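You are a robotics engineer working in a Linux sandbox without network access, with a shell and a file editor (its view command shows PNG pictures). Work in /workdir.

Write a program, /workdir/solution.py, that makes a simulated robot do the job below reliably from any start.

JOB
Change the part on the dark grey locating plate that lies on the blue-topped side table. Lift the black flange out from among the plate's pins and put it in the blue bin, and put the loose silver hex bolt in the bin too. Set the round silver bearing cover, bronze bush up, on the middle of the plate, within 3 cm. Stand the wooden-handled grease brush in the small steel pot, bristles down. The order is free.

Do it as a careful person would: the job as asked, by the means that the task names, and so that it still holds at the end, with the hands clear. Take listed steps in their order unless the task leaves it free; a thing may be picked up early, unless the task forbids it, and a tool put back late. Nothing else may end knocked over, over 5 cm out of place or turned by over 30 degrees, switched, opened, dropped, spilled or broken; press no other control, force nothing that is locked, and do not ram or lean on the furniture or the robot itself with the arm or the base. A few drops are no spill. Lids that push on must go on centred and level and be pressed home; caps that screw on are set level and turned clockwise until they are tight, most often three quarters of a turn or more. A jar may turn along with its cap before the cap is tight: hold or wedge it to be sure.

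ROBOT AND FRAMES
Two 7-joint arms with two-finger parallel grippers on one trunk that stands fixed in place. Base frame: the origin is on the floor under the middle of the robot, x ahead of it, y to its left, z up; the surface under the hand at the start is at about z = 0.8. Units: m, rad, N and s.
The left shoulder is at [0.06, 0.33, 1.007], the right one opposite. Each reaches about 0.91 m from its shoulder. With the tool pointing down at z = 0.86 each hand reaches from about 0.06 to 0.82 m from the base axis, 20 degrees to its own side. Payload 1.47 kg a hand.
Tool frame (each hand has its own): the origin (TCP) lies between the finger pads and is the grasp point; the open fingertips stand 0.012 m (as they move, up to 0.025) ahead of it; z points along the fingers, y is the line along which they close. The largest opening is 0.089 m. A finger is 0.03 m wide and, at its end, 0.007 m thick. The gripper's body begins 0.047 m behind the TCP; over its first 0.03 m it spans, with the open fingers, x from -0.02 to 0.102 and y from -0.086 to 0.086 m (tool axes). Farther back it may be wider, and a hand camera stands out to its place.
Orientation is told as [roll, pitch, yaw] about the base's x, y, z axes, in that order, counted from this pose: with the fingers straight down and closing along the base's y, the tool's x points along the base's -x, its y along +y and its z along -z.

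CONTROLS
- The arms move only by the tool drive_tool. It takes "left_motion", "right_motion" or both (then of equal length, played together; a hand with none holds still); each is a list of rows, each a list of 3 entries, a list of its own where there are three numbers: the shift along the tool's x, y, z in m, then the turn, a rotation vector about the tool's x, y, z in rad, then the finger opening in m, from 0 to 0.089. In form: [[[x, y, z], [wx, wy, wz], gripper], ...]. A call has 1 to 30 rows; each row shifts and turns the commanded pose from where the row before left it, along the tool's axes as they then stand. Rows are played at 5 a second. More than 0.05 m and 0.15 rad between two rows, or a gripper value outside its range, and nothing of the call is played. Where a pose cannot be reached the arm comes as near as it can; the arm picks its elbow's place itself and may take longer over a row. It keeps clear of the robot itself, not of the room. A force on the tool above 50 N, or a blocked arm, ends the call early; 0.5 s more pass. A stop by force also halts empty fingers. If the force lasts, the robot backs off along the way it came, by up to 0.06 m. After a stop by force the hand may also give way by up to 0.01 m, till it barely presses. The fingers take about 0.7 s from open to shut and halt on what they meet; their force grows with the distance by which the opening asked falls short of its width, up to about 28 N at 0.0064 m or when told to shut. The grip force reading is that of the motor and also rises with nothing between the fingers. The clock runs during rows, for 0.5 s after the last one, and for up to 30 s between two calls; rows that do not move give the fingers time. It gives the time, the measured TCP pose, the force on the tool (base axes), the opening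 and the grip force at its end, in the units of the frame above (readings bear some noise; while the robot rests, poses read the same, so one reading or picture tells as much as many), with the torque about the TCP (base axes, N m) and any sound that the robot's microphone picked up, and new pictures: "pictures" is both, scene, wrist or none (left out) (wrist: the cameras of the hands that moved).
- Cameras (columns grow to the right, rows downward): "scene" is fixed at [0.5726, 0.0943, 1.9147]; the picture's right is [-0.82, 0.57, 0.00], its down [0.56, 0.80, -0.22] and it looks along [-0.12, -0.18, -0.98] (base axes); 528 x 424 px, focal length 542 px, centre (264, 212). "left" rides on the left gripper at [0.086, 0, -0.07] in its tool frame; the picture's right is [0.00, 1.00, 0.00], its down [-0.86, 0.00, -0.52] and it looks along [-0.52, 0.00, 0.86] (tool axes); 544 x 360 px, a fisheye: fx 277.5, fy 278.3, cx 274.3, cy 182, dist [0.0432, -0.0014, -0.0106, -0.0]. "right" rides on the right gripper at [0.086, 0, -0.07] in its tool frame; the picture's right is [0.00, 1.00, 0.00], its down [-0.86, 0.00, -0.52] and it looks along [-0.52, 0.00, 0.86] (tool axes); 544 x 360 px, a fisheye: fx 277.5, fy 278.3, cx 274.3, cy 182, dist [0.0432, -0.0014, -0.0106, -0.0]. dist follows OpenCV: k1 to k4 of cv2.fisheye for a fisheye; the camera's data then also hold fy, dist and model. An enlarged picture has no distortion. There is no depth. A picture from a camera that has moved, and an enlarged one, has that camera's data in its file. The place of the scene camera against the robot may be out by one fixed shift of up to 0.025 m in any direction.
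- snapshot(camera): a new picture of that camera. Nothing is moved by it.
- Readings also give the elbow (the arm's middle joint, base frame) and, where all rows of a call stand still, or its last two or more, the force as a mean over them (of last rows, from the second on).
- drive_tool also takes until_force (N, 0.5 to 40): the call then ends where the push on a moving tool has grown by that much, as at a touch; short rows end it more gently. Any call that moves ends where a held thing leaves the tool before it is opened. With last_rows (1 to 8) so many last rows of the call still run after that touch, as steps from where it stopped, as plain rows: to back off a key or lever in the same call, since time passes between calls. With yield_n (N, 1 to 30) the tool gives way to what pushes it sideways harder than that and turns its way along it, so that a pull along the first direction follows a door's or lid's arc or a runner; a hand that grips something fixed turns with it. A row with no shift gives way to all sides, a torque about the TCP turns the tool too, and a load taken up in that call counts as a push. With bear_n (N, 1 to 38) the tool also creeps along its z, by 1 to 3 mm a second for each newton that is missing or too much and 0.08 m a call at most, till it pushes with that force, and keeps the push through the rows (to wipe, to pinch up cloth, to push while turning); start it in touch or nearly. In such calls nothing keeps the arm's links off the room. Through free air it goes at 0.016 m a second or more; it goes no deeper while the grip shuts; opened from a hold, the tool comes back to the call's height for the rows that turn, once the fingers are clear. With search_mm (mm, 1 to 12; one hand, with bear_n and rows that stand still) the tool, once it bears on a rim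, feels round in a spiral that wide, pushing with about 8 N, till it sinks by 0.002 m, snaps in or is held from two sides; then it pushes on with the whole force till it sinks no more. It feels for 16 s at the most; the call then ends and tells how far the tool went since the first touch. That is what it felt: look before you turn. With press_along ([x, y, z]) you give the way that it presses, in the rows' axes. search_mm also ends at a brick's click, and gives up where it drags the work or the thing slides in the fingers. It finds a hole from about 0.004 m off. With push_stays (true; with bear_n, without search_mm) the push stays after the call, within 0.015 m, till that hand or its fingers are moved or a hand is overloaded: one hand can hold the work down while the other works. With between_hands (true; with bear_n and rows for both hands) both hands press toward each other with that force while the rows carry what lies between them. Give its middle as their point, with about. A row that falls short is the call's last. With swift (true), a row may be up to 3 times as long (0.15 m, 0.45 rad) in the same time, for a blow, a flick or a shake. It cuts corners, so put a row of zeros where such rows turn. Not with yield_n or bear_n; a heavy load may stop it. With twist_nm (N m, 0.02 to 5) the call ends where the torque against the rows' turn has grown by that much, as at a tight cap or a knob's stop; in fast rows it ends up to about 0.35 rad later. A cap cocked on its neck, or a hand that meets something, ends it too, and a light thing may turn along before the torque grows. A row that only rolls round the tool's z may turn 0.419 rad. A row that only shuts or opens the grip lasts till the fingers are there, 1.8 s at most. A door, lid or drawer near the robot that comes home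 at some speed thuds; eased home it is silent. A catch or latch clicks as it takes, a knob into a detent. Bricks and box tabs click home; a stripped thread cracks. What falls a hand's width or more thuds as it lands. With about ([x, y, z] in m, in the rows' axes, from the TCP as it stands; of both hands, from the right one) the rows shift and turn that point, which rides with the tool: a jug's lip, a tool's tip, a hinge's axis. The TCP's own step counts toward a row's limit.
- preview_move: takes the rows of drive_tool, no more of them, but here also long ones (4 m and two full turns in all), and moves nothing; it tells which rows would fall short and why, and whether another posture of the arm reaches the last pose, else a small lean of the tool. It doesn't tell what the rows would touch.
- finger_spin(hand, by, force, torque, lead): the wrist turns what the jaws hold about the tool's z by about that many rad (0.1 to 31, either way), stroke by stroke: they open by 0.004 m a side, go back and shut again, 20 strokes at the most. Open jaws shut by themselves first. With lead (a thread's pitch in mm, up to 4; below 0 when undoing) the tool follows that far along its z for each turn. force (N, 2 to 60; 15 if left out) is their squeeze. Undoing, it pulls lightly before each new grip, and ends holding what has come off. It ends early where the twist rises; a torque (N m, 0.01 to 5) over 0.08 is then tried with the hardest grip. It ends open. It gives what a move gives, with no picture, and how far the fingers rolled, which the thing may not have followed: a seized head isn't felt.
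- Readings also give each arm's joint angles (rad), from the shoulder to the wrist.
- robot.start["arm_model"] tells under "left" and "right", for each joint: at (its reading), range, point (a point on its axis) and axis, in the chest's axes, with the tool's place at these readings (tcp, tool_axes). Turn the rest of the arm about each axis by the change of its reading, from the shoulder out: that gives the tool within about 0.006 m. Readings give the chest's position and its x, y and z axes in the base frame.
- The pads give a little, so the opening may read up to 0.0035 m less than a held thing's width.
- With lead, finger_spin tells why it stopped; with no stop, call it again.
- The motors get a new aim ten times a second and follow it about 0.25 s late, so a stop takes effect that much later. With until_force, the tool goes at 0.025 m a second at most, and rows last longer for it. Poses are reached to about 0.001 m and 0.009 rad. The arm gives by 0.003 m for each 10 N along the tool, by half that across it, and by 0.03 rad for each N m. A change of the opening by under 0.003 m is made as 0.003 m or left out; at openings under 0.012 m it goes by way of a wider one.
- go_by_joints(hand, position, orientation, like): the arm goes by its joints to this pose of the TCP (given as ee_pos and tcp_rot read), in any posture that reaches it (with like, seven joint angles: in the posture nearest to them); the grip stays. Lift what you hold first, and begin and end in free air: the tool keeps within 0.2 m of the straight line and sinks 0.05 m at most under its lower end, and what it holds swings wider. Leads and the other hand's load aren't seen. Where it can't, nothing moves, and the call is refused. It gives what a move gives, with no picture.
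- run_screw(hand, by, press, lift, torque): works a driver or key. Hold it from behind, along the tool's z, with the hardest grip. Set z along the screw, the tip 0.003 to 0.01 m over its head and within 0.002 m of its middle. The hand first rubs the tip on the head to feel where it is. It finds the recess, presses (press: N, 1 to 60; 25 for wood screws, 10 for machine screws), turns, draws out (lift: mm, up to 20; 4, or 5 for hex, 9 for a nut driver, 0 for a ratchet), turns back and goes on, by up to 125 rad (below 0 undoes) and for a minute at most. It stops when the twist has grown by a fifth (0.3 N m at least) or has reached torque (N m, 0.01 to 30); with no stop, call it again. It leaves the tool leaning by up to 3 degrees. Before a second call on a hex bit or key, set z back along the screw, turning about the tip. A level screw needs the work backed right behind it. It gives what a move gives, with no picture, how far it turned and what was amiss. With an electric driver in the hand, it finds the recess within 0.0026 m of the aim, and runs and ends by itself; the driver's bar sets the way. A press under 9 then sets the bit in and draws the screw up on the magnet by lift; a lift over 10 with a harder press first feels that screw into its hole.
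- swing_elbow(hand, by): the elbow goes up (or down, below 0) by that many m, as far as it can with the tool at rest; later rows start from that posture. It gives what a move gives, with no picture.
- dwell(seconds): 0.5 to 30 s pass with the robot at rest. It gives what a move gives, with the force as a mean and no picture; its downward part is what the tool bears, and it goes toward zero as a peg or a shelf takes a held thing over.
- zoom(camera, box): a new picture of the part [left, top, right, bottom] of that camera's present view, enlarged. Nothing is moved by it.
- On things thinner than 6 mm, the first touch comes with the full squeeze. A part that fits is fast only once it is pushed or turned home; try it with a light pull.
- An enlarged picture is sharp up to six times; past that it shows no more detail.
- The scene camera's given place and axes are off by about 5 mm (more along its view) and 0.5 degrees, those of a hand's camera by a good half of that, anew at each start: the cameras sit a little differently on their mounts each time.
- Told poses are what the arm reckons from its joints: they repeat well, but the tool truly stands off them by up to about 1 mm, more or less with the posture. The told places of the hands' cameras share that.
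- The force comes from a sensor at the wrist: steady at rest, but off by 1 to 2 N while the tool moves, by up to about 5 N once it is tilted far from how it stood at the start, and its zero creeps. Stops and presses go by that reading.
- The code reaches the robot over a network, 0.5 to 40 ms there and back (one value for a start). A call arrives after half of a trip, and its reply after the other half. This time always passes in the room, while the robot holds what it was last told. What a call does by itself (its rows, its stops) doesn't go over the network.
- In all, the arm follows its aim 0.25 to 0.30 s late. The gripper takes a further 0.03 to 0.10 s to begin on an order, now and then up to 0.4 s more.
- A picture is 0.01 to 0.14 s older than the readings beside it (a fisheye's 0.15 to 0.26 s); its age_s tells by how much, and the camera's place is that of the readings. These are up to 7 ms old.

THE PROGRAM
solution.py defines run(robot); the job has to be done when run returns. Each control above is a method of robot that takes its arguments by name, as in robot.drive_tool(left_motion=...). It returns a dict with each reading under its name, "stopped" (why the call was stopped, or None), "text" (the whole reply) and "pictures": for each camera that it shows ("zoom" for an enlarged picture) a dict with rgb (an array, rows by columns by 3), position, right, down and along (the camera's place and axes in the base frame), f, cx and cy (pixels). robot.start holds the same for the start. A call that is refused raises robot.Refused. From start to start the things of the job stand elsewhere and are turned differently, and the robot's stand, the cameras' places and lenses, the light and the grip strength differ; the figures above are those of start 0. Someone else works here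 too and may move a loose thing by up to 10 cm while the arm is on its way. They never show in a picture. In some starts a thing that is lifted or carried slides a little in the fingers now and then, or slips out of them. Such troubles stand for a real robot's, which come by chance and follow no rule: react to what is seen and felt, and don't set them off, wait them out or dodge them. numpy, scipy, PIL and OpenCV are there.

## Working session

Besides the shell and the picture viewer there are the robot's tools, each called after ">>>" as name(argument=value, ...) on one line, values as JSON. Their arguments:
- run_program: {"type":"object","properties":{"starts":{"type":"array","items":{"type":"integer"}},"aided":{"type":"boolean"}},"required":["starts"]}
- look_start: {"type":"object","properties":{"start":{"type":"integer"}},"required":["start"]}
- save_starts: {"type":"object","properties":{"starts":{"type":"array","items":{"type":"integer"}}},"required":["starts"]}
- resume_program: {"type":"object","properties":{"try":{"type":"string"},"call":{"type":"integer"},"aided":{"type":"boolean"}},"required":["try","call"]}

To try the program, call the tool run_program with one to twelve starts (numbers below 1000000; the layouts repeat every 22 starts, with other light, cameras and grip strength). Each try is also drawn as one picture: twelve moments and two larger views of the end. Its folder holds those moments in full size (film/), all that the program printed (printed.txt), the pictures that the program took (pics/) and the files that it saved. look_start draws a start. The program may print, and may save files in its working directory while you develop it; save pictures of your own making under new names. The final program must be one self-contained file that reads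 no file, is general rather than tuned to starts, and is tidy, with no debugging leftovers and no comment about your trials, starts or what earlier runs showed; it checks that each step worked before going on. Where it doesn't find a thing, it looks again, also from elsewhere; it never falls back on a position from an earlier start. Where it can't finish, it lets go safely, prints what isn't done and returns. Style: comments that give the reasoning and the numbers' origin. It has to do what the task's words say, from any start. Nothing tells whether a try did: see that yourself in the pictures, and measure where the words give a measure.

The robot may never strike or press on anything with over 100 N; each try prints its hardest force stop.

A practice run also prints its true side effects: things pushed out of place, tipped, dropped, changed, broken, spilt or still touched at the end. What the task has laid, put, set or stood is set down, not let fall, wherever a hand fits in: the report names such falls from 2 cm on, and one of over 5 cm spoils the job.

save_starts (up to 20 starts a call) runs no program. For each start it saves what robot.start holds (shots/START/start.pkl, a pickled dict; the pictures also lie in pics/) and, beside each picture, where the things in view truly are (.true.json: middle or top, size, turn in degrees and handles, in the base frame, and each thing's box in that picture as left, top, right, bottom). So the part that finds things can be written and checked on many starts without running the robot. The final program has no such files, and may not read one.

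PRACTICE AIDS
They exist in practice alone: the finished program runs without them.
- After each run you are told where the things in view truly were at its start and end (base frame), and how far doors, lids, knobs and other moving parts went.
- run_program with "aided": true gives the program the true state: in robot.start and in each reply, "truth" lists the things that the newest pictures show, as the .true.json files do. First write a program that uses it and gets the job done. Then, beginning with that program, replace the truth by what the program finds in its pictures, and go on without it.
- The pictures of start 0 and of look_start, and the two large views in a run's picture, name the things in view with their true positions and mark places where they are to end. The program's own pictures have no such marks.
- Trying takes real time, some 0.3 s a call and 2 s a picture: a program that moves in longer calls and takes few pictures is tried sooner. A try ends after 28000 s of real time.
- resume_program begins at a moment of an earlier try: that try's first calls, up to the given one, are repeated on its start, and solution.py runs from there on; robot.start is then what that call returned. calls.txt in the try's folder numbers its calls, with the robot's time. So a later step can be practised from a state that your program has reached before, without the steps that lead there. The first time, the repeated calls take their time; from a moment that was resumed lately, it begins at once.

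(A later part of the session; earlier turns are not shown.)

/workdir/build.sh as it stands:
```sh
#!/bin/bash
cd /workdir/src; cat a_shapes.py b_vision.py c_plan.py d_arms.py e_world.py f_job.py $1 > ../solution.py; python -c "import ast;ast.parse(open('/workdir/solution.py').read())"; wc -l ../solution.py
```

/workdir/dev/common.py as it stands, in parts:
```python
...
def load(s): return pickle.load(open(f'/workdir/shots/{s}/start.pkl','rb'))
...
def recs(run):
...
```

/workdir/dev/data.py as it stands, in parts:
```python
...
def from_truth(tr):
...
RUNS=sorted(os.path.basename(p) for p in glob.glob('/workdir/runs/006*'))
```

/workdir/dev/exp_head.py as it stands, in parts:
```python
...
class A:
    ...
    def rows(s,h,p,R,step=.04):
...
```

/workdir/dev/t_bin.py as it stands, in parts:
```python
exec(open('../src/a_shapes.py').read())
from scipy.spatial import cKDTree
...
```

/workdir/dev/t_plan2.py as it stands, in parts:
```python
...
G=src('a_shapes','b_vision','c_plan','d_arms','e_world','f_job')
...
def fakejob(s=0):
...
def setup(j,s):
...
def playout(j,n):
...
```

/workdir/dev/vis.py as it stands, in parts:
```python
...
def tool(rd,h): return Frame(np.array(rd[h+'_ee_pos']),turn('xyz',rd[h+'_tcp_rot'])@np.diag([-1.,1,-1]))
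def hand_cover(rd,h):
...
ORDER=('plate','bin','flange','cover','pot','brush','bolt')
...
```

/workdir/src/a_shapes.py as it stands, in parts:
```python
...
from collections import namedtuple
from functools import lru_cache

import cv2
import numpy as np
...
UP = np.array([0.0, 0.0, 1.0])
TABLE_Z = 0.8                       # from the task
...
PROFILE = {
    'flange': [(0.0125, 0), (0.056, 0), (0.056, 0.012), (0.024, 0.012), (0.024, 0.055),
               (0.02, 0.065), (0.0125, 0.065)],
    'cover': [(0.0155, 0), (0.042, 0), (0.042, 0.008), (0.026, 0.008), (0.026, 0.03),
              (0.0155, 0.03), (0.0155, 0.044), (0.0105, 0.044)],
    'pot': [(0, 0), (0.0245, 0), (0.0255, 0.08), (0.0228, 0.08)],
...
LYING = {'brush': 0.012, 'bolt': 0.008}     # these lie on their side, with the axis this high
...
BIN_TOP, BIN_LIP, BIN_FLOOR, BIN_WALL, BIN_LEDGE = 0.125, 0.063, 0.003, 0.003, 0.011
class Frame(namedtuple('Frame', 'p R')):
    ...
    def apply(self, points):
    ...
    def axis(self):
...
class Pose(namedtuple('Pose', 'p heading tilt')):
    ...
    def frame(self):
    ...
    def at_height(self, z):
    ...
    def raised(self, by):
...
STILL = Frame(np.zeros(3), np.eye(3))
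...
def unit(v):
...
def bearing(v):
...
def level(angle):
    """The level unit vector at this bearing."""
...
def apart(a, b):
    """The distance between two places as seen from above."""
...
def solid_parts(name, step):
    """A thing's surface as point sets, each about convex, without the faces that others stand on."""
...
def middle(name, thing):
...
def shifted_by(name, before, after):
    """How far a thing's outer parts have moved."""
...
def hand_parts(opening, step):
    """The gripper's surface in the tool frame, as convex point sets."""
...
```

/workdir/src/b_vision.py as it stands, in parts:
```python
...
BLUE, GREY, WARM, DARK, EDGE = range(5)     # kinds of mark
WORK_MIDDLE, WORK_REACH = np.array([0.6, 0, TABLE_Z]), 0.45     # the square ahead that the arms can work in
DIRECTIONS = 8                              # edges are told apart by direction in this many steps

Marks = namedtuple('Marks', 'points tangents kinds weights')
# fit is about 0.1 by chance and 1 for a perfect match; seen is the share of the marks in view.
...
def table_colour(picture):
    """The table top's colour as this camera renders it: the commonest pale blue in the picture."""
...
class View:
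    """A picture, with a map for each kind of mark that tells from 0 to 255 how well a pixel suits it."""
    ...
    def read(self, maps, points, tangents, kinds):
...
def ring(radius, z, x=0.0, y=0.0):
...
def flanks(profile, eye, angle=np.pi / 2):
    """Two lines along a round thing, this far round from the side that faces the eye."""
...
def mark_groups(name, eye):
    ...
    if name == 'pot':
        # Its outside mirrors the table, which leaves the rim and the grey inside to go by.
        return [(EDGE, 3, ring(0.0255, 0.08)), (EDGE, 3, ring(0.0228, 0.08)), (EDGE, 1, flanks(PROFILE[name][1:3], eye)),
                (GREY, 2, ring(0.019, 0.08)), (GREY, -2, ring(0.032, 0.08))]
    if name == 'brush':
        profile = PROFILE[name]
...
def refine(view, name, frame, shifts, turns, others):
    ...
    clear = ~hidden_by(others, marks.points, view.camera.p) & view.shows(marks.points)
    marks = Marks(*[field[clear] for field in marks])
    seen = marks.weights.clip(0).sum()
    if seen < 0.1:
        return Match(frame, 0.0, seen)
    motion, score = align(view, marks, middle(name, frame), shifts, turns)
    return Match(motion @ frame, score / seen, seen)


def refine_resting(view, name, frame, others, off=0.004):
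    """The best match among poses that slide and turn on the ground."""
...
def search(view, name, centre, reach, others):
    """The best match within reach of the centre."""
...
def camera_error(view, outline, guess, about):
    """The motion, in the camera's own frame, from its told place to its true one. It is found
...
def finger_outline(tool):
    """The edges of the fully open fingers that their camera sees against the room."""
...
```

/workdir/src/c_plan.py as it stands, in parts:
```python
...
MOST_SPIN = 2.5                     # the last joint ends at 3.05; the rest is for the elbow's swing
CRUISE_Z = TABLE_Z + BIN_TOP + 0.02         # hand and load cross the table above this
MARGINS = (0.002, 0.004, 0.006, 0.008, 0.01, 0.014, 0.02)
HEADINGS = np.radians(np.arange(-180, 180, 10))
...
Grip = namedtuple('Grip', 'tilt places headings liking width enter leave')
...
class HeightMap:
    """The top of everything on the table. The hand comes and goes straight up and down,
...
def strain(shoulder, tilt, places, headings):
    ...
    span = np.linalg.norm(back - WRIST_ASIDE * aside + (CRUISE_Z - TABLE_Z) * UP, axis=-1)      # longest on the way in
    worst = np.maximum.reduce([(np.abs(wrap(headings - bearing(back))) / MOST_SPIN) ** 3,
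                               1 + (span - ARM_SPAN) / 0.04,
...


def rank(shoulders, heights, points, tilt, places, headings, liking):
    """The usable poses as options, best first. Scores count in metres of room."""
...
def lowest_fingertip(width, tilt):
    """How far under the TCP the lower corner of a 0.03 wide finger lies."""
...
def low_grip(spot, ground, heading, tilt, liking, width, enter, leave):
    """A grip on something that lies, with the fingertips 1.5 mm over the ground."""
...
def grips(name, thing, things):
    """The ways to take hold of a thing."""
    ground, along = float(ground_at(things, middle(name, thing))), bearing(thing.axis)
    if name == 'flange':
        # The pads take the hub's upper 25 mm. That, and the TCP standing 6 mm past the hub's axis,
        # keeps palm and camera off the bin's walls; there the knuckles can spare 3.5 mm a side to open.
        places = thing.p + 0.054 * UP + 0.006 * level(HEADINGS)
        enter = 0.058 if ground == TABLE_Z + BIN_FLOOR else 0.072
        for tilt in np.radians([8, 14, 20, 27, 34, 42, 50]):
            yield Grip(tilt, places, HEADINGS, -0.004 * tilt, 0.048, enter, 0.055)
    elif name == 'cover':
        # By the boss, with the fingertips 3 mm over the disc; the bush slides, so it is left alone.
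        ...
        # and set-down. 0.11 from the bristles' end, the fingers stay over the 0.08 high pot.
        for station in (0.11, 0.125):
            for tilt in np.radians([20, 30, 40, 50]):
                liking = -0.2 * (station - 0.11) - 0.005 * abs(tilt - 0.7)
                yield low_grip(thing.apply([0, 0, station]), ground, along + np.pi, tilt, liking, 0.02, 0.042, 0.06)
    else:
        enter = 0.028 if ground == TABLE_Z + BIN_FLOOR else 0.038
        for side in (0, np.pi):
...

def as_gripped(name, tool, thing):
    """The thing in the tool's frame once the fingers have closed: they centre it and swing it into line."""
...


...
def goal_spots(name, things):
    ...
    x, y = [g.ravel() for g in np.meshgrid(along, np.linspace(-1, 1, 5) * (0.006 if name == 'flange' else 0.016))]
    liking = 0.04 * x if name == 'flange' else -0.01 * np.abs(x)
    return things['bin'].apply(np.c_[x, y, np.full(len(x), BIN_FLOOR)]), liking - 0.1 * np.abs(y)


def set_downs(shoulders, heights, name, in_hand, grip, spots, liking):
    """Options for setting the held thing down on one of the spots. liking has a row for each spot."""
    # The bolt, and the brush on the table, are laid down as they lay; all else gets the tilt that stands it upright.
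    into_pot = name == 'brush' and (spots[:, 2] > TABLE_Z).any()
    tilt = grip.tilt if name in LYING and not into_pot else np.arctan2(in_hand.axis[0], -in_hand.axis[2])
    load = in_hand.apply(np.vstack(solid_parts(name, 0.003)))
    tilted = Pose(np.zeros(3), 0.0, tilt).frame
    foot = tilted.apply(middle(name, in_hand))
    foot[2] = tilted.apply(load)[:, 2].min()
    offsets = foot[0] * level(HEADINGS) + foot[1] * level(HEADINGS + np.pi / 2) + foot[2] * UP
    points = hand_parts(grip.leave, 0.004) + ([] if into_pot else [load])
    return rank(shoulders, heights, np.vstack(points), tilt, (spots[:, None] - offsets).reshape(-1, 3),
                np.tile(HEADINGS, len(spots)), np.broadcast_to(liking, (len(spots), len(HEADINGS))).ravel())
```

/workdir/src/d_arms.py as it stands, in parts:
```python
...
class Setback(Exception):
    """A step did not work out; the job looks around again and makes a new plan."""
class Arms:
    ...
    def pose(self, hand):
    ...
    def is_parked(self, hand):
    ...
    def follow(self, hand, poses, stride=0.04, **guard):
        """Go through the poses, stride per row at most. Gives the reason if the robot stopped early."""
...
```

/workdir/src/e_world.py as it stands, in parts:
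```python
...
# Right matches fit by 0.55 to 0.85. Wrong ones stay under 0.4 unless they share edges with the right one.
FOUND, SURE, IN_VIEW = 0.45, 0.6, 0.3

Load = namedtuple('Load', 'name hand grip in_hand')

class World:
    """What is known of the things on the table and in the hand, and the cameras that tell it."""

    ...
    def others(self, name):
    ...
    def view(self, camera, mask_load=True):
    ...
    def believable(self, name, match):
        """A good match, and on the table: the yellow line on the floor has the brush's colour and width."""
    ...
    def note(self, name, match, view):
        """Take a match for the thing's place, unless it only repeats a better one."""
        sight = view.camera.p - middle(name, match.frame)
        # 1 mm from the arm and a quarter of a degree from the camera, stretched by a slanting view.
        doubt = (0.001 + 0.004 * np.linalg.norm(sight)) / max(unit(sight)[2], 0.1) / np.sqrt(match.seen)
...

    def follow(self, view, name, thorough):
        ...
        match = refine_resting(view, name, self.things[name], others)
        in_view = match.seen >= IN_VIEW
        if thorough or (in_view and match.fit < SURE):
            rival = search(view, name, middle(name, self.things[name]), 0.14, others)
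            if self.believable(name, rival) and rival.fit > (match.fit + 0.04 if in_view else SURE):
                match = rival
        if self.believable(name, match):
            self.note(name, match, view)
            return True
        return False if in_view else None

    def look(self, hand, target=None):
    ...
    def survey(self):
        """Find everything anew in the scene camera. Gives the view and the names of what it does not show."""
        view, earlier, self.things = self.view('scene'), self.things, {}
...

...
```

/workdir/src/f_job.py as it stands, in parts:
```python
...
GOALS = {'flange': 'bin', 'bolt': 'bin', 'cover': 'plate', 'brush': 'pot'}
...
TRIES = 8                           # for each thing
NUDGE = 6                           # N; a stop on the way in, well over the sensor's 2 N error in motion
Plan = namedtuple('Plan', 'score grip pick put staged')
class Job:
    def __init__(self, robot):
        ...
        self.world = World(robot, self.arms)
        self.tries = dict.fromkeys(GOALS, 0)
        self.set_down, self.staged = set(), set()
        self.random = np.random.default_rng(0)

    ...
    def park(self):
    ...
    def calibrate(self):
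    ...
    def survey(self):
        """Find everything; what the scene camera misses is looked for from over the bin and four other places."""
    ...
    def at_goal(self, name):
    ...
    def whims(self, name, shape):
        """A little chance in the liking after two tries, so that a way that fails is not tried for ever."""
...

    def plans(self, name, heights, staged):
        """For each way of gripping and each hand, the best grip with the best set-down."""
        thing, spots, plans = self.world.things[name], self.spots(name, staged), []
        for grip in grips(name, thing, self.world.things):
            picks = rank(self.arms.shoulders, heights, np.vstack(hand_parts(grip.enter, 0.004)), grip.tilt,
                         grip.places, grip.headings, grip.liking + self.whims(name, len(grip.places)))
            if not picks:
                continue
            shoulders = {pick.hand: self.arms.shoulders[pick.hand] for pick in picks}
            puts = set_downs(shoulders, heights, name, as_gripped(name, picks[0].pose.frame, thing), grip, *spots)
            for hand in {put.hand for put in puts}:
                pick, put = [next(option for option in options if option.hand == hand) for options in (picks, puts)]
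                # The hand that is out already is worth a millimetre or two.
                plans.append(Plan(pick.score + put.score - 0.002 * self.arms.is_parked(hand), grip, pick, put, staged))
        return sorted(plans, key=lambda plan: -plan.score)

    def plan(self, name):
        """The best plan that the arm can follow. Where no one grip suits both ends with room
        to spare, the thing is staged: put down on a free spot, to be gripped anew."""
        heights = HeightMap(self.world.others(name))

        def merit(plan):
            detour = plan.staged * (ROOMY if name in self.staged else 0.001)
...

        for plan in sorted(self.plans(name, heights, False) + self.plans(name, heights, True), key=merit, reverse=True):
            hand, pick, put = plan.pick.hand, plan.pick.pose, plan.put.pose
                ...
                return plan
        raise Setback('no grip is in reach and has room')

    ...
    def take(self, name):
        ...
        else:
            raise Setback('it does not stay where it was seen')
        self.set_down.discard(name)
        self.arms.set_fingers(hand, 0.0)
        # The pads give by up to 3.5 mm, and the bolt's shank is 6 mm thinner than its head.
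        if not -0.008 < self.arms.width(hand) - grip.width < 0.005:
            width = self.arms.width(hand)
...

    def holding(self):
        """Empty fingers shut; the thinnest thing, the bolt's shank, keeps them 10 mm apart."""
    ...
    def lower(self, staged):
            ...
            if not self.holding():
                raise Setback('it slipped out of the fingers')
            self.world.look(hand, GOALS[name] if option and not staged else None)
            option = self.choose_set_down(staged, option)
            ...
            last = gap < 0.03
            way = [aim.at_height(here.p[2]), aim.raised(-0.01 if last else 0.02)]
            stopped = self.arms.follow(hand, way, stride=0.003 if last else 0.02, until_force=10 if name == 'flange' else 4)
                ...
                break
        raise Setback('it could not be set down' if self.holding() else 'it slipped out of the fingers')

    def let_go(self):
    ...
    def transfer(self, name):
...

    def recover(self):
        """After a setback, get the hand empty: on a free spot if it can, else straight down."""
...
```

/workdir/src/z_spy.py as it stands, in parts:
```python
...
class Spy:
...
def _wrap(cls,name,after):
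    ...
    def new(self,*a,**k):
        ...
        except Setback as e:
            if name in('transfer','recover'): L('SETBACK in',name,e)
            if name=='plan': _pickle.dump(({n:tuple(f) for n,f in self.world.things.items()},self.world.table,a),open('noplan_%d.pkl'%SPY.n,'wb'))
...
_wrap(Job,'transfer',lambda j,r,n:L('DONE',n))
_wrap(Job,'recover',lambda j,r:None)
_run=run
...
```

View /workdir/view/g.png

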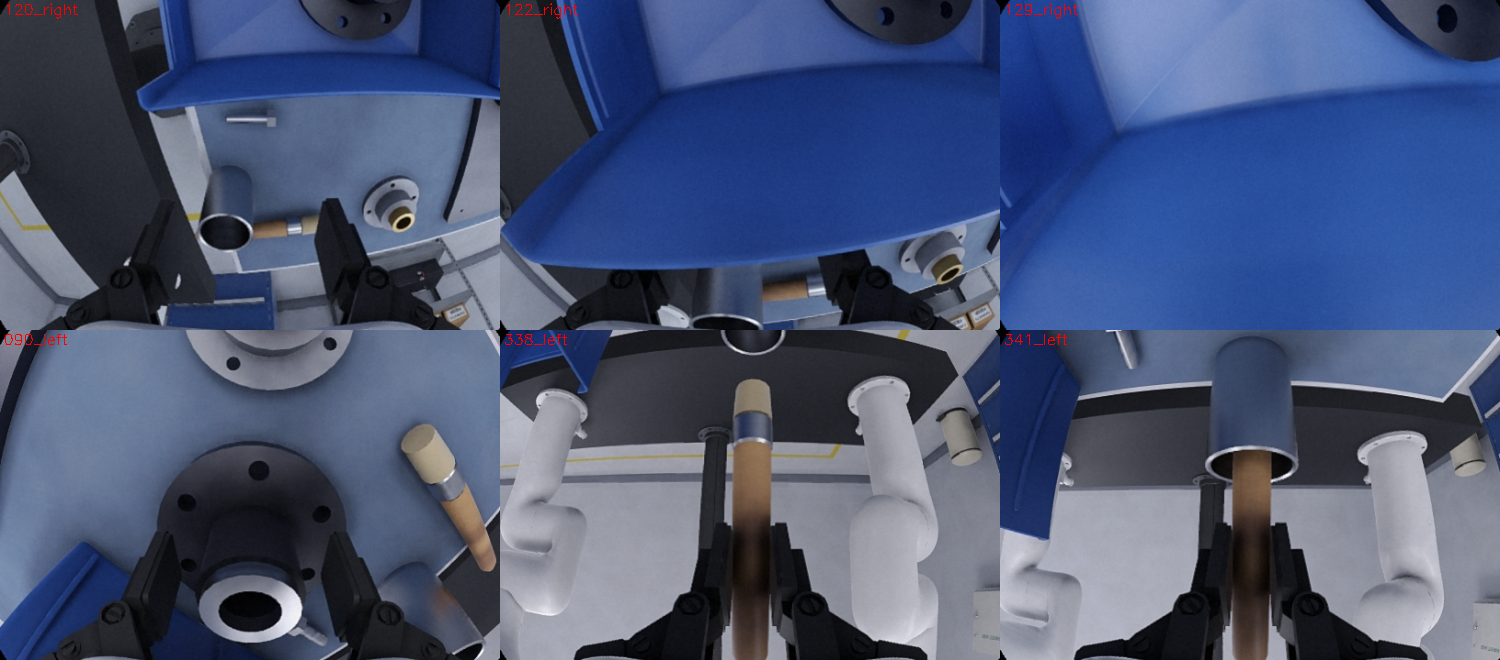

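```bash
cd /workdir/dev && cat > t_plain.py <<'E'
from vis import *
inv={v:k for k,v in NAMES.items()}; rows=[]
for run in RUNS:
    R=recs(run); s=int(run.split('start')[1]); st=load(s); tc={h:table_colour(st['pictures'][h]) for h in('left','right')}
    err={h:camera_error(View(st['pictures'][h],tc[h]),finger_outline(tool(st,h)),STILL,np.array(st['pictures'][h]['along'])) for h in tc}
    for i,r in enumerate(R):
        h=r['cam']
        if h not in tc: continue
        T=from_truth(r['truth'].values()); cov=hand_cover(r['readings'],h); held=r['held'][1] if r['held'] else None
        if held=='brush' or r['truth']['brush']['centre'][2]>.83: continue
        if held: f=T.pop(held); cov+=[f.apply(p) for p in solid_parts(held,.01)]
        v=View(r['pic'],tc[h],cov,err[h])
        for n in T:
            if inv[n] not in r['fresh']: continue
            O={k:f for k,f in T.items() if k!=n}
            top=middle(n,T[n]).copy(); top[2]=T[n].apply(np.vstack(solid_parts(n,.01)))[:,2].max()
            sight=v.camera.p-top
            m=refine_resting(v,n,T[n],O,.004)
            if m.seen<.3: continue
            rows.append((run,i,n,m.fit,m.seen,shifted_by(n,m.frame,T[n])*1000 if n not in LYING else apart(middle(n,m.frame),middle(n,T[n]))*1000,np.linalg.norm(sight),unit(sight)[2],sight[2]))
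pickle.dump(rows,open('/tmp/rows.pkl','wb'))
for n in ORDER:
    for lo,hi in((.3,.5),(.5,1.1)):
      for a,b in((-1,.5),(.5,.7),(.7,1.1)):
        A=np.array([r[3:] for r in rows if r[2]==n and lo<=r[4]<hi and a<=r[7]<b])
        if len(A): print(n,'seen',lo,'elev',a,len(A),'fit',np.percentile(A[:,0],[0,3,10,50]).round(2),'err',np.percentile(A[:,2],[50,90,97,100]).round(1))
E
time python t_plain.py
```

```text
plate seen 0.3 elev -1 24 fit [0.37 0.49 0.6  0.7 ] err [ 2.2  4.1  6.  10.1]
plate seen 0.3 elev 0.5 12 fit [0.68 0.68 0.7  0.74] err [2.4 3.1 4.5 5.1]
plate seen 0.3 elev 0.7 2 fit [0.72 0.72 0.72 0.73] err [2.5 2.7 2.7 2.7]
plate seen 0.5 elev -1 19 fit [0.5  0.51 0.52 0.62] err [3.4 5.9 7.  7.4]
plate seen 0.5 elev 0.5 22 fit [0.6  0.63 0.66 0.7 ] err [2.5 3.8 4.1 4.5]
plate seen 0.5 elev 0.7 72 fit [0.58 0.61 0.65 0.69] err [2.8 3.9 4.9 5.7]
bin seen 0.3 elev -1 27 fit [0.57 0.59 0.62 0.65] err [3.7 5.8 7.1 7.4]
bin seen 0.3 elev 0.5 13 fit [0.58 0.59 0.62 0.68] err [2.4 4.  5.2 5.7]
bin seen 0.3 elev 0.7 10 fit [0.69 0.69 0.7  0.74] err [2.5 5.5 5.9 6.1]
bin seen 0.5 elev -1 33 fit [0.46 0.59 0.61 0.65] err [3.1 5.  6.6 7.3]
bin seen 0.5 elev 0.5 16 fit [0.6  0.6  0.61 0.68] err [3.7 5.3 5.6 5.6]
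bin seen 0.5 elev 0.7 38 fit [0.49 0.52 0.58 0.69] err [2.4 3.5 4.5 4.5]
flange seen 0.3 elev -1 1 fit [0.72 0.72 0.72 0.72] err [1.1 1.1 1.1 1.1]
flange seen 0.3 elev 0.5 12 fit [0.55 0.56 0.59 0.76] err [1.3 3.1 3.3 3.3]
flange seen 0.3 elev 0.7 8 fit [0.64 0.64 0.64 0.66] err [2.  2.2 2.2 2.2]
flange seen 0.5 elev -1 10 fit [0.55 0.55 0.56 0.77] err [2.9 5.  5.6 5.9]
flange seen 0.5 elev 0.5 21 fit [0.63 0.66 0.7  0.77] err [2.5 4.8 5.3 5.7]
flange seen 0.5 elev 0.7 79 fit [0.17 0.48 0.54 0.69] err [ 1.7  2.5  3.1 18.4]
cover seen 0.3 elev -1 2 fit [0.58 0.59 0.6  0.66] err [3.2 5.  5.3 5.5]
cover seen 0.3 elev 0.5 4 fit [0.68 0.68 0.7  0.77] err [1.3 2.2 2.5 2.6]
cover seen 0.3 elev 0.7 2 fit [0.53 0.53 0.55 0.62] err [2.4 2.6 2.6 2.6]
cover seen 0.5 elev -1 9 fit [0.52 0.53 0.56 0.68] err [2.2 3.5 3.6 3.7]
cover seen 0.5 elev 0.5 28 fit [0.65 0.71 0.74 0.78] err [2.2 3.8 4.9 6. ]
cover seen 0.5 elev 0.7 73 fit [0.2  0.73 0.75 0.81] err [ 1.7  2.9  3.1 17.9]
pot seen 0.3 elev 0.5 4 fit [0.54 0.55 0.55 0.6 ] err [1.6 2.9 3.2 3.4]
pot seen 0.3 elev 0.7 6 fit [0.64 0.64 0.64 0.69] err [2.4 3.4 3.7 3.8]
pot seen 0.5 elev -1 7 fit [0.55 0.55 0.56 0.57] err [3.3 6.8 8.4 9. ]
pot seen 0.5 elev 0.5 45 fit [0.41 0.52 0.56 0.67] err [1.7 3.6 4.4 4.8]
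pot seen 0.5 elev 0.7 44 fit [0.43 0.48 0.57 0.69] err [1.7 2.8 3.  3. ]
brush seen 0.3 elev -1 2 fit [0.7  0.7  0.72 0.78] err [2.9 4.4 4.6 4.7]
brush seen 0.3 elev 0.5 5 fit [0.57 0.57 0.57 0.63] err [2.6 3.5 3.8 3.9]
brush seen 0.3 elev 0.7 4 fit [0.64 0.65 0.66 0.74] err [1.5 3.3 3.6 3.7]
brush seen 0.5 elev -1 14 fit [0.43 0.46 0.54 0.69] err [ 3.6 10.1 11.6 12.1]
brush seen 0.5 elev 0.5 40 fit [0.64 0.64 0.66 0.72] err [1.7 3.4 3.7 4.1]
brush seen 0.5 elev 0.7 61 fit [0.63 0.68 0.69 0.74] err [1.4 2.5 3.  4.3]
bolt seen 0.3 elev 0.5 2 fit [0.37 0.38 0.39 0.5 ] err [5.7 6.7 6.8 6.9]
bolt seen 0.3 elev 0.7 9 fit [0.62 0.62 0.63 0.69] err [ 2.8  4.8  8.6 10.2]
bolt seen 0.5 elev -1 1 fit [0.68 0.68 0.68 0.68] err [2.9 2.9 2.9 2.9]
bolt seen 0.5 elev 0.5 17 fit [0.16 0.35 0.58 0.71] err [4.  6.4 6.8 7.1]
bolt seen 0.5 elev 0.7 86 fit [0.52 0.6  0.65 0.76] err [1.6 3.7 5.2 5.8]
real	0m35.083s
user	0m35.447s
sys	0m1.679s
```

```bash
cd /workdir && python - <<'E'
import re
def sub(f,a,b):
    s=open(f).read(); assert s.count(a)==1,(f,a,s.count(a)); open(f,'w').write(s.replace(a,b))
v='src/b_vision.py'
sub(v,"""        # Its outside mirrors the table, which leaves the rim and the grey inside to go by.
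        return [(EDGE, 3, ring(0.0255, 0.08)), (EDGE, 3, ring(0.0228, 0.08)), (EDGE, 1, flanks(PROFILE[name][1:3], eye)),
                (GREY, 2, ring(0.019, 0.08)), (GREY, -2, ring(0.032, 0.08))]
""","""        # Its outside mirrors the table, which leaves the rim and, from above, the grey inside to go by.
        rim, sides = [(EDGE, 3, ring(0.0255, 0.08)), (EDGE, 3, ring(0.0228, 0.08))], flanks(PROFILE[name][1:3], eye)
        if unit(eye - 0.08 * UP)[2] < STEEP:
            return rim + [(EDGE, 6, sides)]
        return rim + [(EDGE, 1, sides), (GREY, 2, ring(0.019, 0.08)), (GREY, -2, ring(0.032, 0.08))]
""")
sub(v,"""DIRECTIONS = 8                              # edges are told apart by direction in this many steps
""","""DIRECTIONS = 8                              # edges are told apart by direction in this many steps
STEEP = np.sin(np.radians(35))              # seen flatter than this, a thing has the room behind it instead of the table
""")
sub(v,"""    marks = Marks(*[field[clear] for field in marks])
    seen = marks.weights.clip(0).sum()
""","""    marks = Marks(*[field[clear] for field in marks])
    for colour in range(EDGE):              # with part of the marks hidden, a plain surface must still score nothing
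        wanted, unwanted = [(marks.kinds == colour) & (sign * marks.weights > 0) for sign in (1, -1)]
        marks.weights[wanted] *= min(1, -marks.weights[unwanted].sum() / (marks.weights[wanted].sum() + 1e-9))
    seen = marks.weights.clip(0).sum()
""")
w='src/e_world.py'
sub(w,"""class World:""",'''def line_of_sight(view, name, frame):
    """From the top of a thing, over its middle, to the camera."""
    top = frame.apply(np.vstack(solid_parts(name, 0.01)))[:, 2].max()
    return view.camera.p - [*middle(name, frame)[:2], top]


def in_plain_view(view, name, match):
    return match.seen > 0.5 and unit(line_of_sight(view, name, match.frame))[2] > STEEP


class World:''')
sub(w,"""        sight = view.camera.p - middle(name, match.frame)
""","""        sight = line_of_sight(view, name, match.frame)
""")
sub(w,'''        in_view = match.seen >= IN_VIEW
        if thorough or (in_view and match.fit < SURE):
            rival = search(view, name, middle(name, self.things[name]), 0.14, others)
            if self.believable(name, rival) and rival.fit > (match.fit + 0.04 if in_view else SURE):
                match = rival
        if self.believable(name, match):
            self.note(name, match, view)
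            return True
        return False if in_view else None
''','''        if match.seen < IN_VIEW:
            return None
        plain = in_plain_view(view, name, match)
        if thorough or (plain and match.fit < SURE):
            rival = search(view, name, middle(name, self.things[name]), 0.14, others)
            if self.believable(name, rival) and in_plain_view(view, name, rival) and rival.fit > match.fit + 0.04:
                match = rival
        if self.believable(name, match):
            self.note(name, match, view)
            return True
        return False if plain or match.fit < CHANCE else None
''')
sub(w,"FOUND, SURE, IN_VIEW = 0.45, 0.6, 0.3\n","CHANCE, FOUND, SURE = 0.3, 0.45, 0.6\nIN_VIEW = 0.3                       # the least share of a thing's marks to judge it by\n")
sub(w,"Gives the view and the names of what it does not show.","Gives that view.")
p='src/c_plan.py'
sub(p,"""        # The pads take the hub's upper 25 mm. That, and the TCP standing 6 mm past the hub's axis,
        # keeps palm and camera off the bin's walls; there the knuckles can spare 3.5 mm a side to open.
        places = thing.p + 0.054 * UP + 0.006 * level(HEADINGS)
        enter = 0.058 if ground == TABLE_Z + BIN_FLOOR else 0.072
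        for tilt in np.radians([8, 14, 20, 27, 34, 42, 50]):
            yield Grip(tilt, places, HEADINGS, -0.004 * tilt, 0.048, enter, 0.055)
""","""        # The firmest grip takes the whole hub, with the fingertips 3 mm over the disc.
        for tilt in np.radians([10, 20, 27, 34, 42, 50]):
            places = thing.p + (0.015 + lowest_fingertip(0.048, tilt)) * UP - 0.005 * np.sin(tilt) * level(HEADINGS)
            yield Grip(tilt, places, HEADINGS, 0.004 - 0.004 * tilt, 0.048, 0.072, 0.062)
        # For the bin the pads take only the hub's upper 25 mm. That, and the TCP standing 6 mm past the
        # hub's axis, keeps palm and camera off the walls; the knuckles can spare 3.5 mm a side to open.
        for tilt in np.radians([8, 14, 20, 27]):
            yield Grip(tilt, thing.p + 0.054 * UP + 0.006 * level(HEADINGS), HEADINGS, -0.004 * tilt,
                       0.048, 0.058 if in_bin else 0.072, 0.055)
""")
sub(p,"""bearing(thing.axis)
    if name == 'flange':""","""bearing(thing.axis)
    in_bin = ground == TABLE_Z + BIN_FLOOR
    if name == 'flange':""")
s=open(p).read(); a=s.index("        enter = 0.028 if ground"); b=s.index("def as_gripped")
s=s[:a]+'''        shank = thing.apply([0, 0, 0.029])
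        for side, tilt in product((0, np.pi), np.radians([-30, -20, -10, 0, 15, 30, 45])):
            # Across the shank. Askew, the fingers open wider and swing the bolt into line as they close.
            for skew in np.radians([-45, -30, -15, 0, 15, 30, 45]):
                for enter in (0.038, 0.024):
                    yield low_grip(shank, ground, along + side + skew, tilt,
                                   0.3 * (enter - 0.038) - 0.008 * abs(tilt) - 0.012 * abs(skew),
                                   0.01, round(enter + 0.03 * abs(skew), 3), 0.021)
            # End to end, for a bolt that lies close along a wall; its flat ends square it up from 12 degrees off.
            for skew in np.radians([-12, 0, 12]):
                yield low_grip(middle(name, thing), ground, along + side + skew + np.pi / 2, tilt,
                               -0.006 - 0.006 * abs(tilt) - 0.012 * abs(skew), 0.048, 0.068, 0.058)


'''+s[b:]
open(p,'w').write(s)
sub(p,"liking = 0.04 * x if name == 'flange' else -0.01 * np.abs(x)","liking = 0.04 * x if name == 'flange' else -0.01 * x")
sub(p,"""    # The bolt, and the brush on the table, are laid down as they lay; all else gets the tilt that stands it upright.
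    into_pot = name == 'brush' and (spots[:, 2] > TABLE_Z).any()
    tilt = grip.tilt if name in LYING and not into_pot else np.arctan2(in_hand.axis[0], -in_hand.axis[2])
""","""    into_pot = name == 'brush' and (spots[:, 2] > TABLE_Z).any()
    upright = np.arctan2(in_hand.axis[0], -in_hand.axis[2])
    # What lay is laid down as it lay. What stood is turned back upright after a slide, but by 0.2 at most:
    # beyond that it hangs loosely, would only swing back, and rights itself as it lands.
    tilt = upright if into_pot else grip.tilt if name in LYING else np.clip(upright, grip.tilt - 0.2, grip.tilt + 0.2)
""")
sub('src/a_shapes.py',"from functools import lru_cache\n","from functools import lru_cache\nfrom itertools import product\n")
j='src/f_job.py'
sub(j,'''        thing, spots, plans = self.world.things[name], self.spots(name, staged), []
        for grip in grips(name, thing, self.world.things):
            picks = rank(self.arms.shoulders, heights, np.vstack(hand_parts(grip.enter, 0.004)), grip.tilt,
                         grip.places, grip.headings, grip.liking + self.whims(name, len(grip.places)))
            if not picks:
                continue
            shoulders = {pick.hand: self.arms.shoulders[pick.hand] for pick in picks}
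            puts = set_downs(shoulders, heights, name, as_gripped(name, picks[0].pose.frame, thing), grip, *spots)
            for hand in {put.hand for put in puts}:
                pick, put = [next(option for option in options if option.hand == hand) for options in (picks, puts)]
                # The hand that is out already is worth a millimetre or two.
                plans.append(Plan(pick.score + put.score - 0.002 * self.arms.is_parked(hand), grip, pick, put, staged))
        return sorted(plans, key=lambda plan: -plan.score)
''','''        thing, heights = self.world.things[name], HeightMap(self.world.others(name))
        ways = [(grip, rank(self.arms.shoulders, heights, np.vstack(hand_parts(grip.enter, 0.004)), grip.tilt,
                            grip.places, grip.headings, grip.liking + self.whims(name, len(grip.places))))
                for grip in grips(name, thing, self.world.things)]
        ways = sorted([way for way in ways if way[1]], key=lambda way: -way[1][0].score)[:16]
        for staged in (False, True):
            spots = self.spots(name, staged)
            for grip, picks in ways:
                shoulders = {pick.hand: self.arms.shoulders[pick.hand] for pick in picks}
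                puts = set_downs(shoulders, heights, name, as_gripped(name, picks[0].pose.frame, thing), grip, *spots)
                for hand in {put.hand for put in puts}:
                    pick, put = [next(option for option in options if option.hand == hand) for options in (picks, puts)]
                    # The hand that is out already is worth a millimetre or two.
                    yield Plan(pick.score + put.score - 0.002 * self.arms.is_parked(hand), grip, pick, put, staged)
''')
sub(j,'''    def plans(self, name, heights, staged):
        """For each way of gripping and each hand, the best grip with the best set-down."""''','''    def plans(self, name):
        """For the best ways of gripping and each hand, the best set-down at the goal and on a free spot."""''')
sub(j,'''        heights = HeightMap(self.world.others(name))

        def merit''','''        def merit''')
sub(j,"sorted(self.plans(name, heights, False) + self.plans(name, heights, True), key=merit","sorted(self.plans(name), key=merit")
E
cd dev && time python t_plan2.py
```

```text
0 fla* r 20 h0 t27>20 h80 t27 | fla r 20 h30 t8>8 h40 t8 x38 | bol* l 4 h270 t-10>20 h-50 t-10 | bol r 20 h25 t0>10 h10 t0 x-70 5s
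1 fla* r 20 h0 t27>20 h30 t27 | fla l 20 h-40 t8>8 h30 t8 x38 | bol l 20 h360 t0>10 h-80 t0 x-70 4s
2 fla* r 14 h50 t50>20 h70 t50 | fla l 20 h-20 t14>8 h-40 t14 x30 | bol l 14 h360 t0>10 h0 t0 x-70 4s
3 fla* r 20 h0 t27>20 h120 t27 | fla r 20 h30 t8>8 h20 t8 x38 | bol l 20 h360 t0>10 h40 t0 x-56 3s
4 fla* r 20 h0 t27>20 h30 t27 | fla l 20 h-40 t8>8 h-30 t8 x30 | bol l 20 h360 t0>10 h0 t0 x-70 4s
5 fla r 20 h20 t14>8 h90 t14 x30 | bol l 8 h210 t-10>8 h40 t-10 x-77 4s
6 fla r 20 h20 t14>6 h50 t14 x30 | bol l 20 h360 t0>10 h0 t0 x-70 3s
7 fla r 20 h20 t14>8 h10 t14 x38 | bol r 20 h360 t0>10 h50 t0 x-70 3s
8 fla* r 20 h0 t27>20 h40 t27 | fla l 20 h-30 t8>8 h-30 t8 x30 | bol l 20 h360 t0>10 h10 t0 x-70 4s
9 fla* r 14 h50 t50>20 h40 t50 | fla r 20 h20 t8>8 h20 t8 x22 | bol l 20 h180 t0>10 h-110 t0 x-70 3s
10 incomplete
11 fla* r 20 h0 t27>20 h30 t27 | fla l 20 h-40 t8>8 h0 t8 x38 | bol l 20 h360 t0>10 h-30 t0 x-70 4s
12 fla r 20 h20 t20>6 h30 t20 x30 | bol r 20 h360 t0>10 h60 t0 x-70 3s
13 fla* r 20 h0 t27>20 h60 t27 | fla r 20 h20 t8>8 h50 t8 x30 | bol l 20 h180 t0>10 h-10 t0 x-70 3s
14 fla r 20 h20 t14>8 h100 t14 x38 | bol l 20 h360 t0>10 h-30 t0 x-70 3s
15 fla r 20 h20 t20>6 h110 t20 x22 | bol l 20 h360 t0>10 h50 t0 x-70 3s
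16 fla* r 20 h0 t27>20 h40 t27 | fla l 20 h-30 t8>8 h-60 t8 x38 | bol r 20 h390 t30>6 h70 t30 x-77 5s
17 fla* r 20 h0 t27>20 h20 t27 | fla l 20 h-40 t8>8 h-40 t8 x30 | bol l 20 h180 t0>10 h10 t0 x-70 4s
18 fla* r 14 h50 t42>20 h40 t42 | fla l 20 h-40 t8>8 h-50 t8 x38 | bol l 20 h360 t0>10 h-20 t0 x-56 4s
19 fla* r 20 h0 t27>20 h60 t27 | fla l 20 h-30 t8>8 h-40 t8 x38 | bol l 20 h180 t0>10 h-10 t0 x-70 4s
20 fla* r 14 h50 t42>20 h70 t42 | fla l 20 h-10 t8>8 h-50 t8 x30 | bol* l 14 h270 t-30>20 h-30 t-30 | bol l 20 h-120 t0>10 h-10 t0 x-70 7s
21 fla* r 20 h10 t20>20 h40 t20 | fla l 20 h-40 t8>8 h-40 t8 x38 | bol l 20 h360 t0>10 h0 t0 x-70 4s
real	1m21.453s
user	1m14.934s
sys	0m9.985s
```

```bash
cd /workdir && python - <<'E'
def sub(f,a,b):
    s=open(f).read(); assert s.count(a)==1,(f,a,s.count(a)); open(f,'w').write(s.replace(a,b))
p='src/c_plan.py'
sub(p,"""            for skew in np.radians([-12, 0, 12]):
                yield low_grip(middle(name, thing), ground, along + side + skew + np.pi / 2, tilt,
                               -0.006 - 0.006 * abs(tilt) - 0.012 * abs(skew), 0.048, 0.068, 0.058)
""","""            # Upright pads are wide enough to take it 6 mm off their middle.
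            for skew, aside in product(np.radians([-12, 0, 12]), (-0.006, 0, 0.006) if abs(tilt) < 0.2 else (0,)):
                yield low_grip(thing.apply([0, aside, 0.024]), ground, along + side + skew + np.pi / 2, tilt,
                               -0.006 - 0.006 * abs(tilt) - 0.012 * abs(skew) - 0.2 * abs(aside), 0.048, 0.068, 0.058)
""")
sub(p,"np.radians([-30, -20, -10, 0, 15, 30, 45])","np.radians([-30, -20, -10, -5, 0, 15, 30, 45])")
E
cat > dev/t_mc.py <<'E'
from t_plan2 import *
from scipy.spatial import cKDTree
from collections import Counter
g=G; j=fakejob(); rng=np.random.default_rng(int(sys.argv[2]) if len(sys.argv)>2 else 0); name=sys.argv[1]; C=Counter(); bad=[]
def pts(n,f): return f.apply(np.vstack(solid_parts(n,.005)))[:,:2]
for it in range(150):
    s=rng.integers(22); T=setup(j,s)
    if len(T)<7: continue
    f=T[name]; T.pop('flange') if name!='flange' else 0
    c=g['middle'](name,f)+rng.uniform(0,.1)*level(rng.uniform(0,7))
    T[name]=g['resting'](name,c,g['yaw_of'](name,f)+(rng.uniform(0,7) if name=='bolt' else rng.normal(0,.4)),{})
    O=j.world.others(name); P=pts(name,T[name])
    gaps={n:cKDTree(pts(n,x)).query(P)[0].min() for n,x in O.items()}
    if min(gaps.values())<.003 or g['ground_at'](O,P).max()>.8 or c[0]<.26 or c[1]<-.24: continue
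    H=g['HeightMap'](O); best=0
    for grip in g['grips'](name,T[name],T):
        r=g['rank'](j.arms.shoulders,H,np.vstack(g['hand_parts'](grip.enter,.004)),grip.tilt,grip.places,grip.headings,grip.liking)
        if r: best=max(best,max(o.room for o in r))
    C[round(best*1000)]+=1
    if best<.003: n=min(gaps,key=gaps.get); bad.append((int(s),n,round(gaps[n]*1000),round(best*1000)))
print(sorted(C.items())); print(bad)
E
cd dev; time python t_mc.py bolt & (python t_mc.py brush; python t_mc.py cover); wait
```

```text
[(0, 3), (2, 1), (6, 1), (14, 1), (20, 118)]
[(0, 'pot', 18, 0), (6, 'bolt', 55, 0), (12, 'bolt', 4, 2), (0, 'pot', 20, 0)]
[(20, 86)]
[]
[(4, 2), (6, 1), (8, 1), (10, 2), (14, 2), (20, 121)]
[]
real	2m25.968s
user	2m28.497s
sys	0m0.941s
```

```bash
cd /workdir && python - <<'E'
def sub(f,a,b):
    s=open(f).read(); assert s.count(a)==1,(f,a,s.count(a)); open(f,'w').write(s.replace(a,b))
p='src/c_plan.py'
sub(p,"""        for station in (0.11, 0.125):
            for tilt in np.radians([20, 30, 40, 50]):
                liking = -0.2 * (station - 0.11) - 0.005 * abs(tilt - 0.7)
                yield low_grip(thing.apply([0, 0, station]), ground, along + np.pi, tilt, liking, 0.02, 0.042, 0.06)
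""","""        for station, tilt in product((0.11, 0.125), np.radians([20, 30, 40, 50])):
            liking = -0.2 * (station - 0.11) - 0.005 * abs(tilt - 0.7)
            yield low_grip(thing.apply([0, 0, station]), ground, along + np.pi, tilt, liking, 0.02, 0.042, 0.06)
        # Out of a tight place any grip on the handle will do, to lay it down elsewhere.
        for station, side, tilt in product((0.062, 0.09, 0.145), (0, np.pi), np.radians([-20, 0, 40])):
            yield low_grip(thing.apply([0, 0, station]), ground, along + side, tilt, -0.01, 0.02, 0.042, 0.06)
""")
sub(p,"""    points = hand_parts(grip.leave, 0.004) + ([] if into_pot else [load])
""","""    points = hand_parts(grip.leave, 0.004) + ([] if into_pot else [load])
    if name == 'brush' and not into_pot:        # bristles away from the robot suit the next grip
        liking = liking - 0.008 * np.sign(in_hand.axis[0]) * np.cos(HEADINGS)
""")
sub(p,"""    worst = np.maximum.reduce([(np.abs""","""    worst = np.maximum.reduce([np.full(len(places), 1 + (abs(tilt) - MOST_TILT) / 0.2),
                               (np.abs""")
sub(p,"""CRUISE_Z =""","""MOST_TILT = 1.4                     # nearer to level than this, the forearm comes down among the things
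CRUISE_Z =""")
j='src/f_job.py'
sub(j,"aim.raised(-0.01 if last else 0.02)","aim.raised(-0.015 if last else 0.02)")
s=open(j).read(); a=s.index("    def recover(self):")
s=s[:a]+'''    def empty_hand(self):
        """Set down what a setback has left in the hand: on a free spot if it can, else straight below."""
        try:
            if self.holding():
                self.lower(True)
        except (Setback, self.robot.Refused):
            if self.holding():
                hand = self.world.load.hand
                self.arms.follow(hand, [self.arms.pose(hand).at_height(TABLE_Z)], stride=0.004, until_force=NUDGE)
        if self.holding():
            self.let_go()
        self.world.load = None

    # -- the whole

    def undone(self):
        """A thing that has fallen into its place is taken up again and set down."""
        return [name for name in self.order if not (name in self.set_down and self.at_goal(name))]

    def next_thing(self):
        """The first thing still to do that is found, along with a free place for it; None if there is none."""
        things = self.world.things
        for name in self.undone():
            if name not in things or GOALS[name] not in things:
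                self.tries[name] += TRIES // 3
            elif self.tries[name] < TRIES:
                # Flange and cover need 0.098 between their axes.
                if name != 'cover' or 'flange' not in things or apart(things['flange'].p, things['plate'].p) > 0.11:
                    self.tries[name] += 1
                    return name
        return None

    def work(self):
        """Every round begins with empty hands and a survey, which also checks the rounds before it."""
        for _ in range(len(GOALS) * TRIES):
            try:
                self.empty_hand()
                self.survey()
                name = self.next_thing()
                if not name:
                    break
                self.transfer(name)
            except (Setback, self.robot.Refused) as setback:
                print('Setback:', str(setback).split(';')[0])
        self.empty_hand()
        self.park()


def run(robot):
    job = Job(robot)
    try:
        job.calibrate()
        job.work()
    except (Setback, robot.Refused) as setback:
        print('Stopped:', setback)
    for name in job.undone():
        print(f'Not done: the {name} was not seen set down in its place ({GOALS[name]}).')
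'''
open(j,'w').write(s)
sub(j,"        self.tries = dict.fromkeys(GOALS, 0)\n","        self.order, self.tries = list(GOALS), dict.fromkeys(GOALS, 0)\n")
sub(j,"        raise Setback('no grip is in reach and has room')","        self.order.sort(key=name.__eq__)            # the others go first, which may make room\n        raise Setback(f'no grip on the {name} is in reach and has room')")
sub(j,"raise Setback('it does not stay where it was seen')","raise Setback(f'the {name} does not stay where it was seen')")
sub(j,"""                raise Setback('it slipped out of the fingers')
""","""                break
""")
sub(j,"raise Setback('it could not be set down' if self.holding() else 'it slipped out of the fingers')","raise Setback(f'the {name} ' + ('could not be set down' if self.holding() else 'slipped out of the fingers'))")
sub(j,"        # The pads give by up to 3.5 mm, and the bolt's shank is 6 mm thinner than its head.\n","        # The pads give by up to 3.5 mm, and a thing that sits askew reads a little wider.\n")
z='src/z_spy.py'
sub(z,"if name in('transfer','recover')","if name in('transfer','empty_hand','survey')")
sub(z,"_wrap(Job,'recover',lambda j,r:None)","""_wrap(Job,'empty_hand',lambda j,r:None)
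_wrap(Job,'survey',lambda j,r:None)
_REC=open('views.pkl','wb')
def _rec(w,v,cam):
    ok,png=cv2.imencode('.png',v.picture['rgb'])
    _pickle.dump(dict(n=SPY.n,cam=cam,pic=dict(v.picture,rgb=png),covered=cv2.imencode('.png',v.covered)[1],colour=w.colours[cam],error=tuple(w.errors[cam]),things={n:tuple(f) for n,f in w.things.items()},doubt=dict(w.doubt),table=w.table,
      load=w.load and (w.load.name,w.load.hand,tuple(w.load.in_hand)),truth=dict(SPY.truth),readings={k:x for k,x in w.arms.readings.items() if k not in('pictures','truth','arm_model')}),_REC); _REC.flush()
_wrap(World,'view',_rec)""")
E
./build.sh z_spy.py; cd dev; python t_mc.py brush; cat > t_plan3.py <<'E'
from t_plan2 import *
j=fakejob()
for s in range(22):
    T=setup(j,s); t0=time.time()
    if len(T)<7: continue
    T.pop('flange');T.pop('bolt');T.pop('cover')
    print(s,' | '.join(playout(j,'brush')),end=';  ')
    f=T['brush']=setup(j,s)['brush']; j.world.things=T; T['brush']=G['resting']('brush',G['middle']('brush',f),G['yaw_of']('brush',f)+np.pi,{})
    print(' | '.join(playout(j,'brush')),'%.0fs'%(time.time()-t0))
E
python t_plan3.py
```

```text
1439 ../solution.py
[(20, 124)]
[]
0 bru l 10 h360 t50>20 h0 t-40;  bru l 20 h180 t40>20 h-130 t-50 1s
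1 bru l 20 h360 t40>20 h-130 t-50;  bru l 20 h180 t20>20 h-130 t-70 2s
2 bru l 20 h360 t40>20 h-150 t-50;  bru r 10 h-0 t-20>20 h-10 t70 1s
3 bru l 20 h360 t40>20 h60 t-50;  bru l 20 h180 t20>20 h60 t-70 2s
5 bru l 20 h360 t40>20 h70 t-50;  bru l 20 h180 t20>20 h60 t-70 2s
6 bru l 20 h360 t40>20 h50 t-50;  bru l 20 h180 t20>20 h-130 t-70 2s
7 bru l 20 h360 t40>20 h-140 t-50;  bru l 20 h180 t20>20 h-140 t-70 1s
8 bru l 20 h360 t40>20 h-140 t-50;  bru l 20 h180 t20>20 h60 t-70 2s
9 bru l 20 h360 t40>20 h-140 t-50;  bru r 20 h-0 t-20>20 h20 t70 1s
11 bru l 20 h360 t40>20 h90 t-50;  bru l 20 h180 t20>20 h80 t-70 2s
12 bru l 20 h360 t40>20 h-120 t-50;  bru l 20 h180 t40>20 h-120 t-50 2s
13 bru l 20 h360 t40>20 h-130 t-50;  bru l 20 h180 t20>20 h-130 t-70 2s
14 bru l 20 h360 t40>20 h70 t-50;  bru l 20 h180 t20>20 h-150 t-70 2s
15 bru l 20 h360 t40>20 h-130 t-50;  bru l 20 h180 t40>20 h-130 t-50 1s
16 bru l 20 h360 t40>20 h40 t-50;  bru l 6 h180 t20>14 h-130 t-70 1s
17 bru l 20 h360 t40>20 h40 t-50;  bru r 20 h-0 t-20>20 h0 t70 2s
18 bru l 20 h360 t40>20 h70 t-50;  bru l 20 h180 t40>20 h70 t-50 2s
19 bru l 20 h360 t40>20 h40 t-50;  bru l 20 h180 t20>20 h-130 t-70 2s
20 bru l 20 h360 t40>20 h-140 t-50;  bru l 20 h180 t20>20 h-140 t-70 2s
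21 bru l 20 h360 t40>20 h60 t-50;  bru l 20 h180 t20>20 h60 t-70 2s
```

```bash
cd /workdir && cat > dev/sum.sh <<'E'
#!/bin/bash
for d in /workdir/runs/$1_*; do echo "== $(basename $d) $(grep -c PLAN $d/log.txt) plans, $(tail -1 $d/log.txt)"; tail -n +2 $d/log.txt | grep -E 'SETBACK|!!|heard|False \(|missing \[.[a-z]' | cut -c1-${2:-150} | head -${3:-14}; grep -h -E "Not done|Stopped|Error" $d/printed.txt; done
E
chmod +x dev/sum.sh
```

```text
(no output)
```

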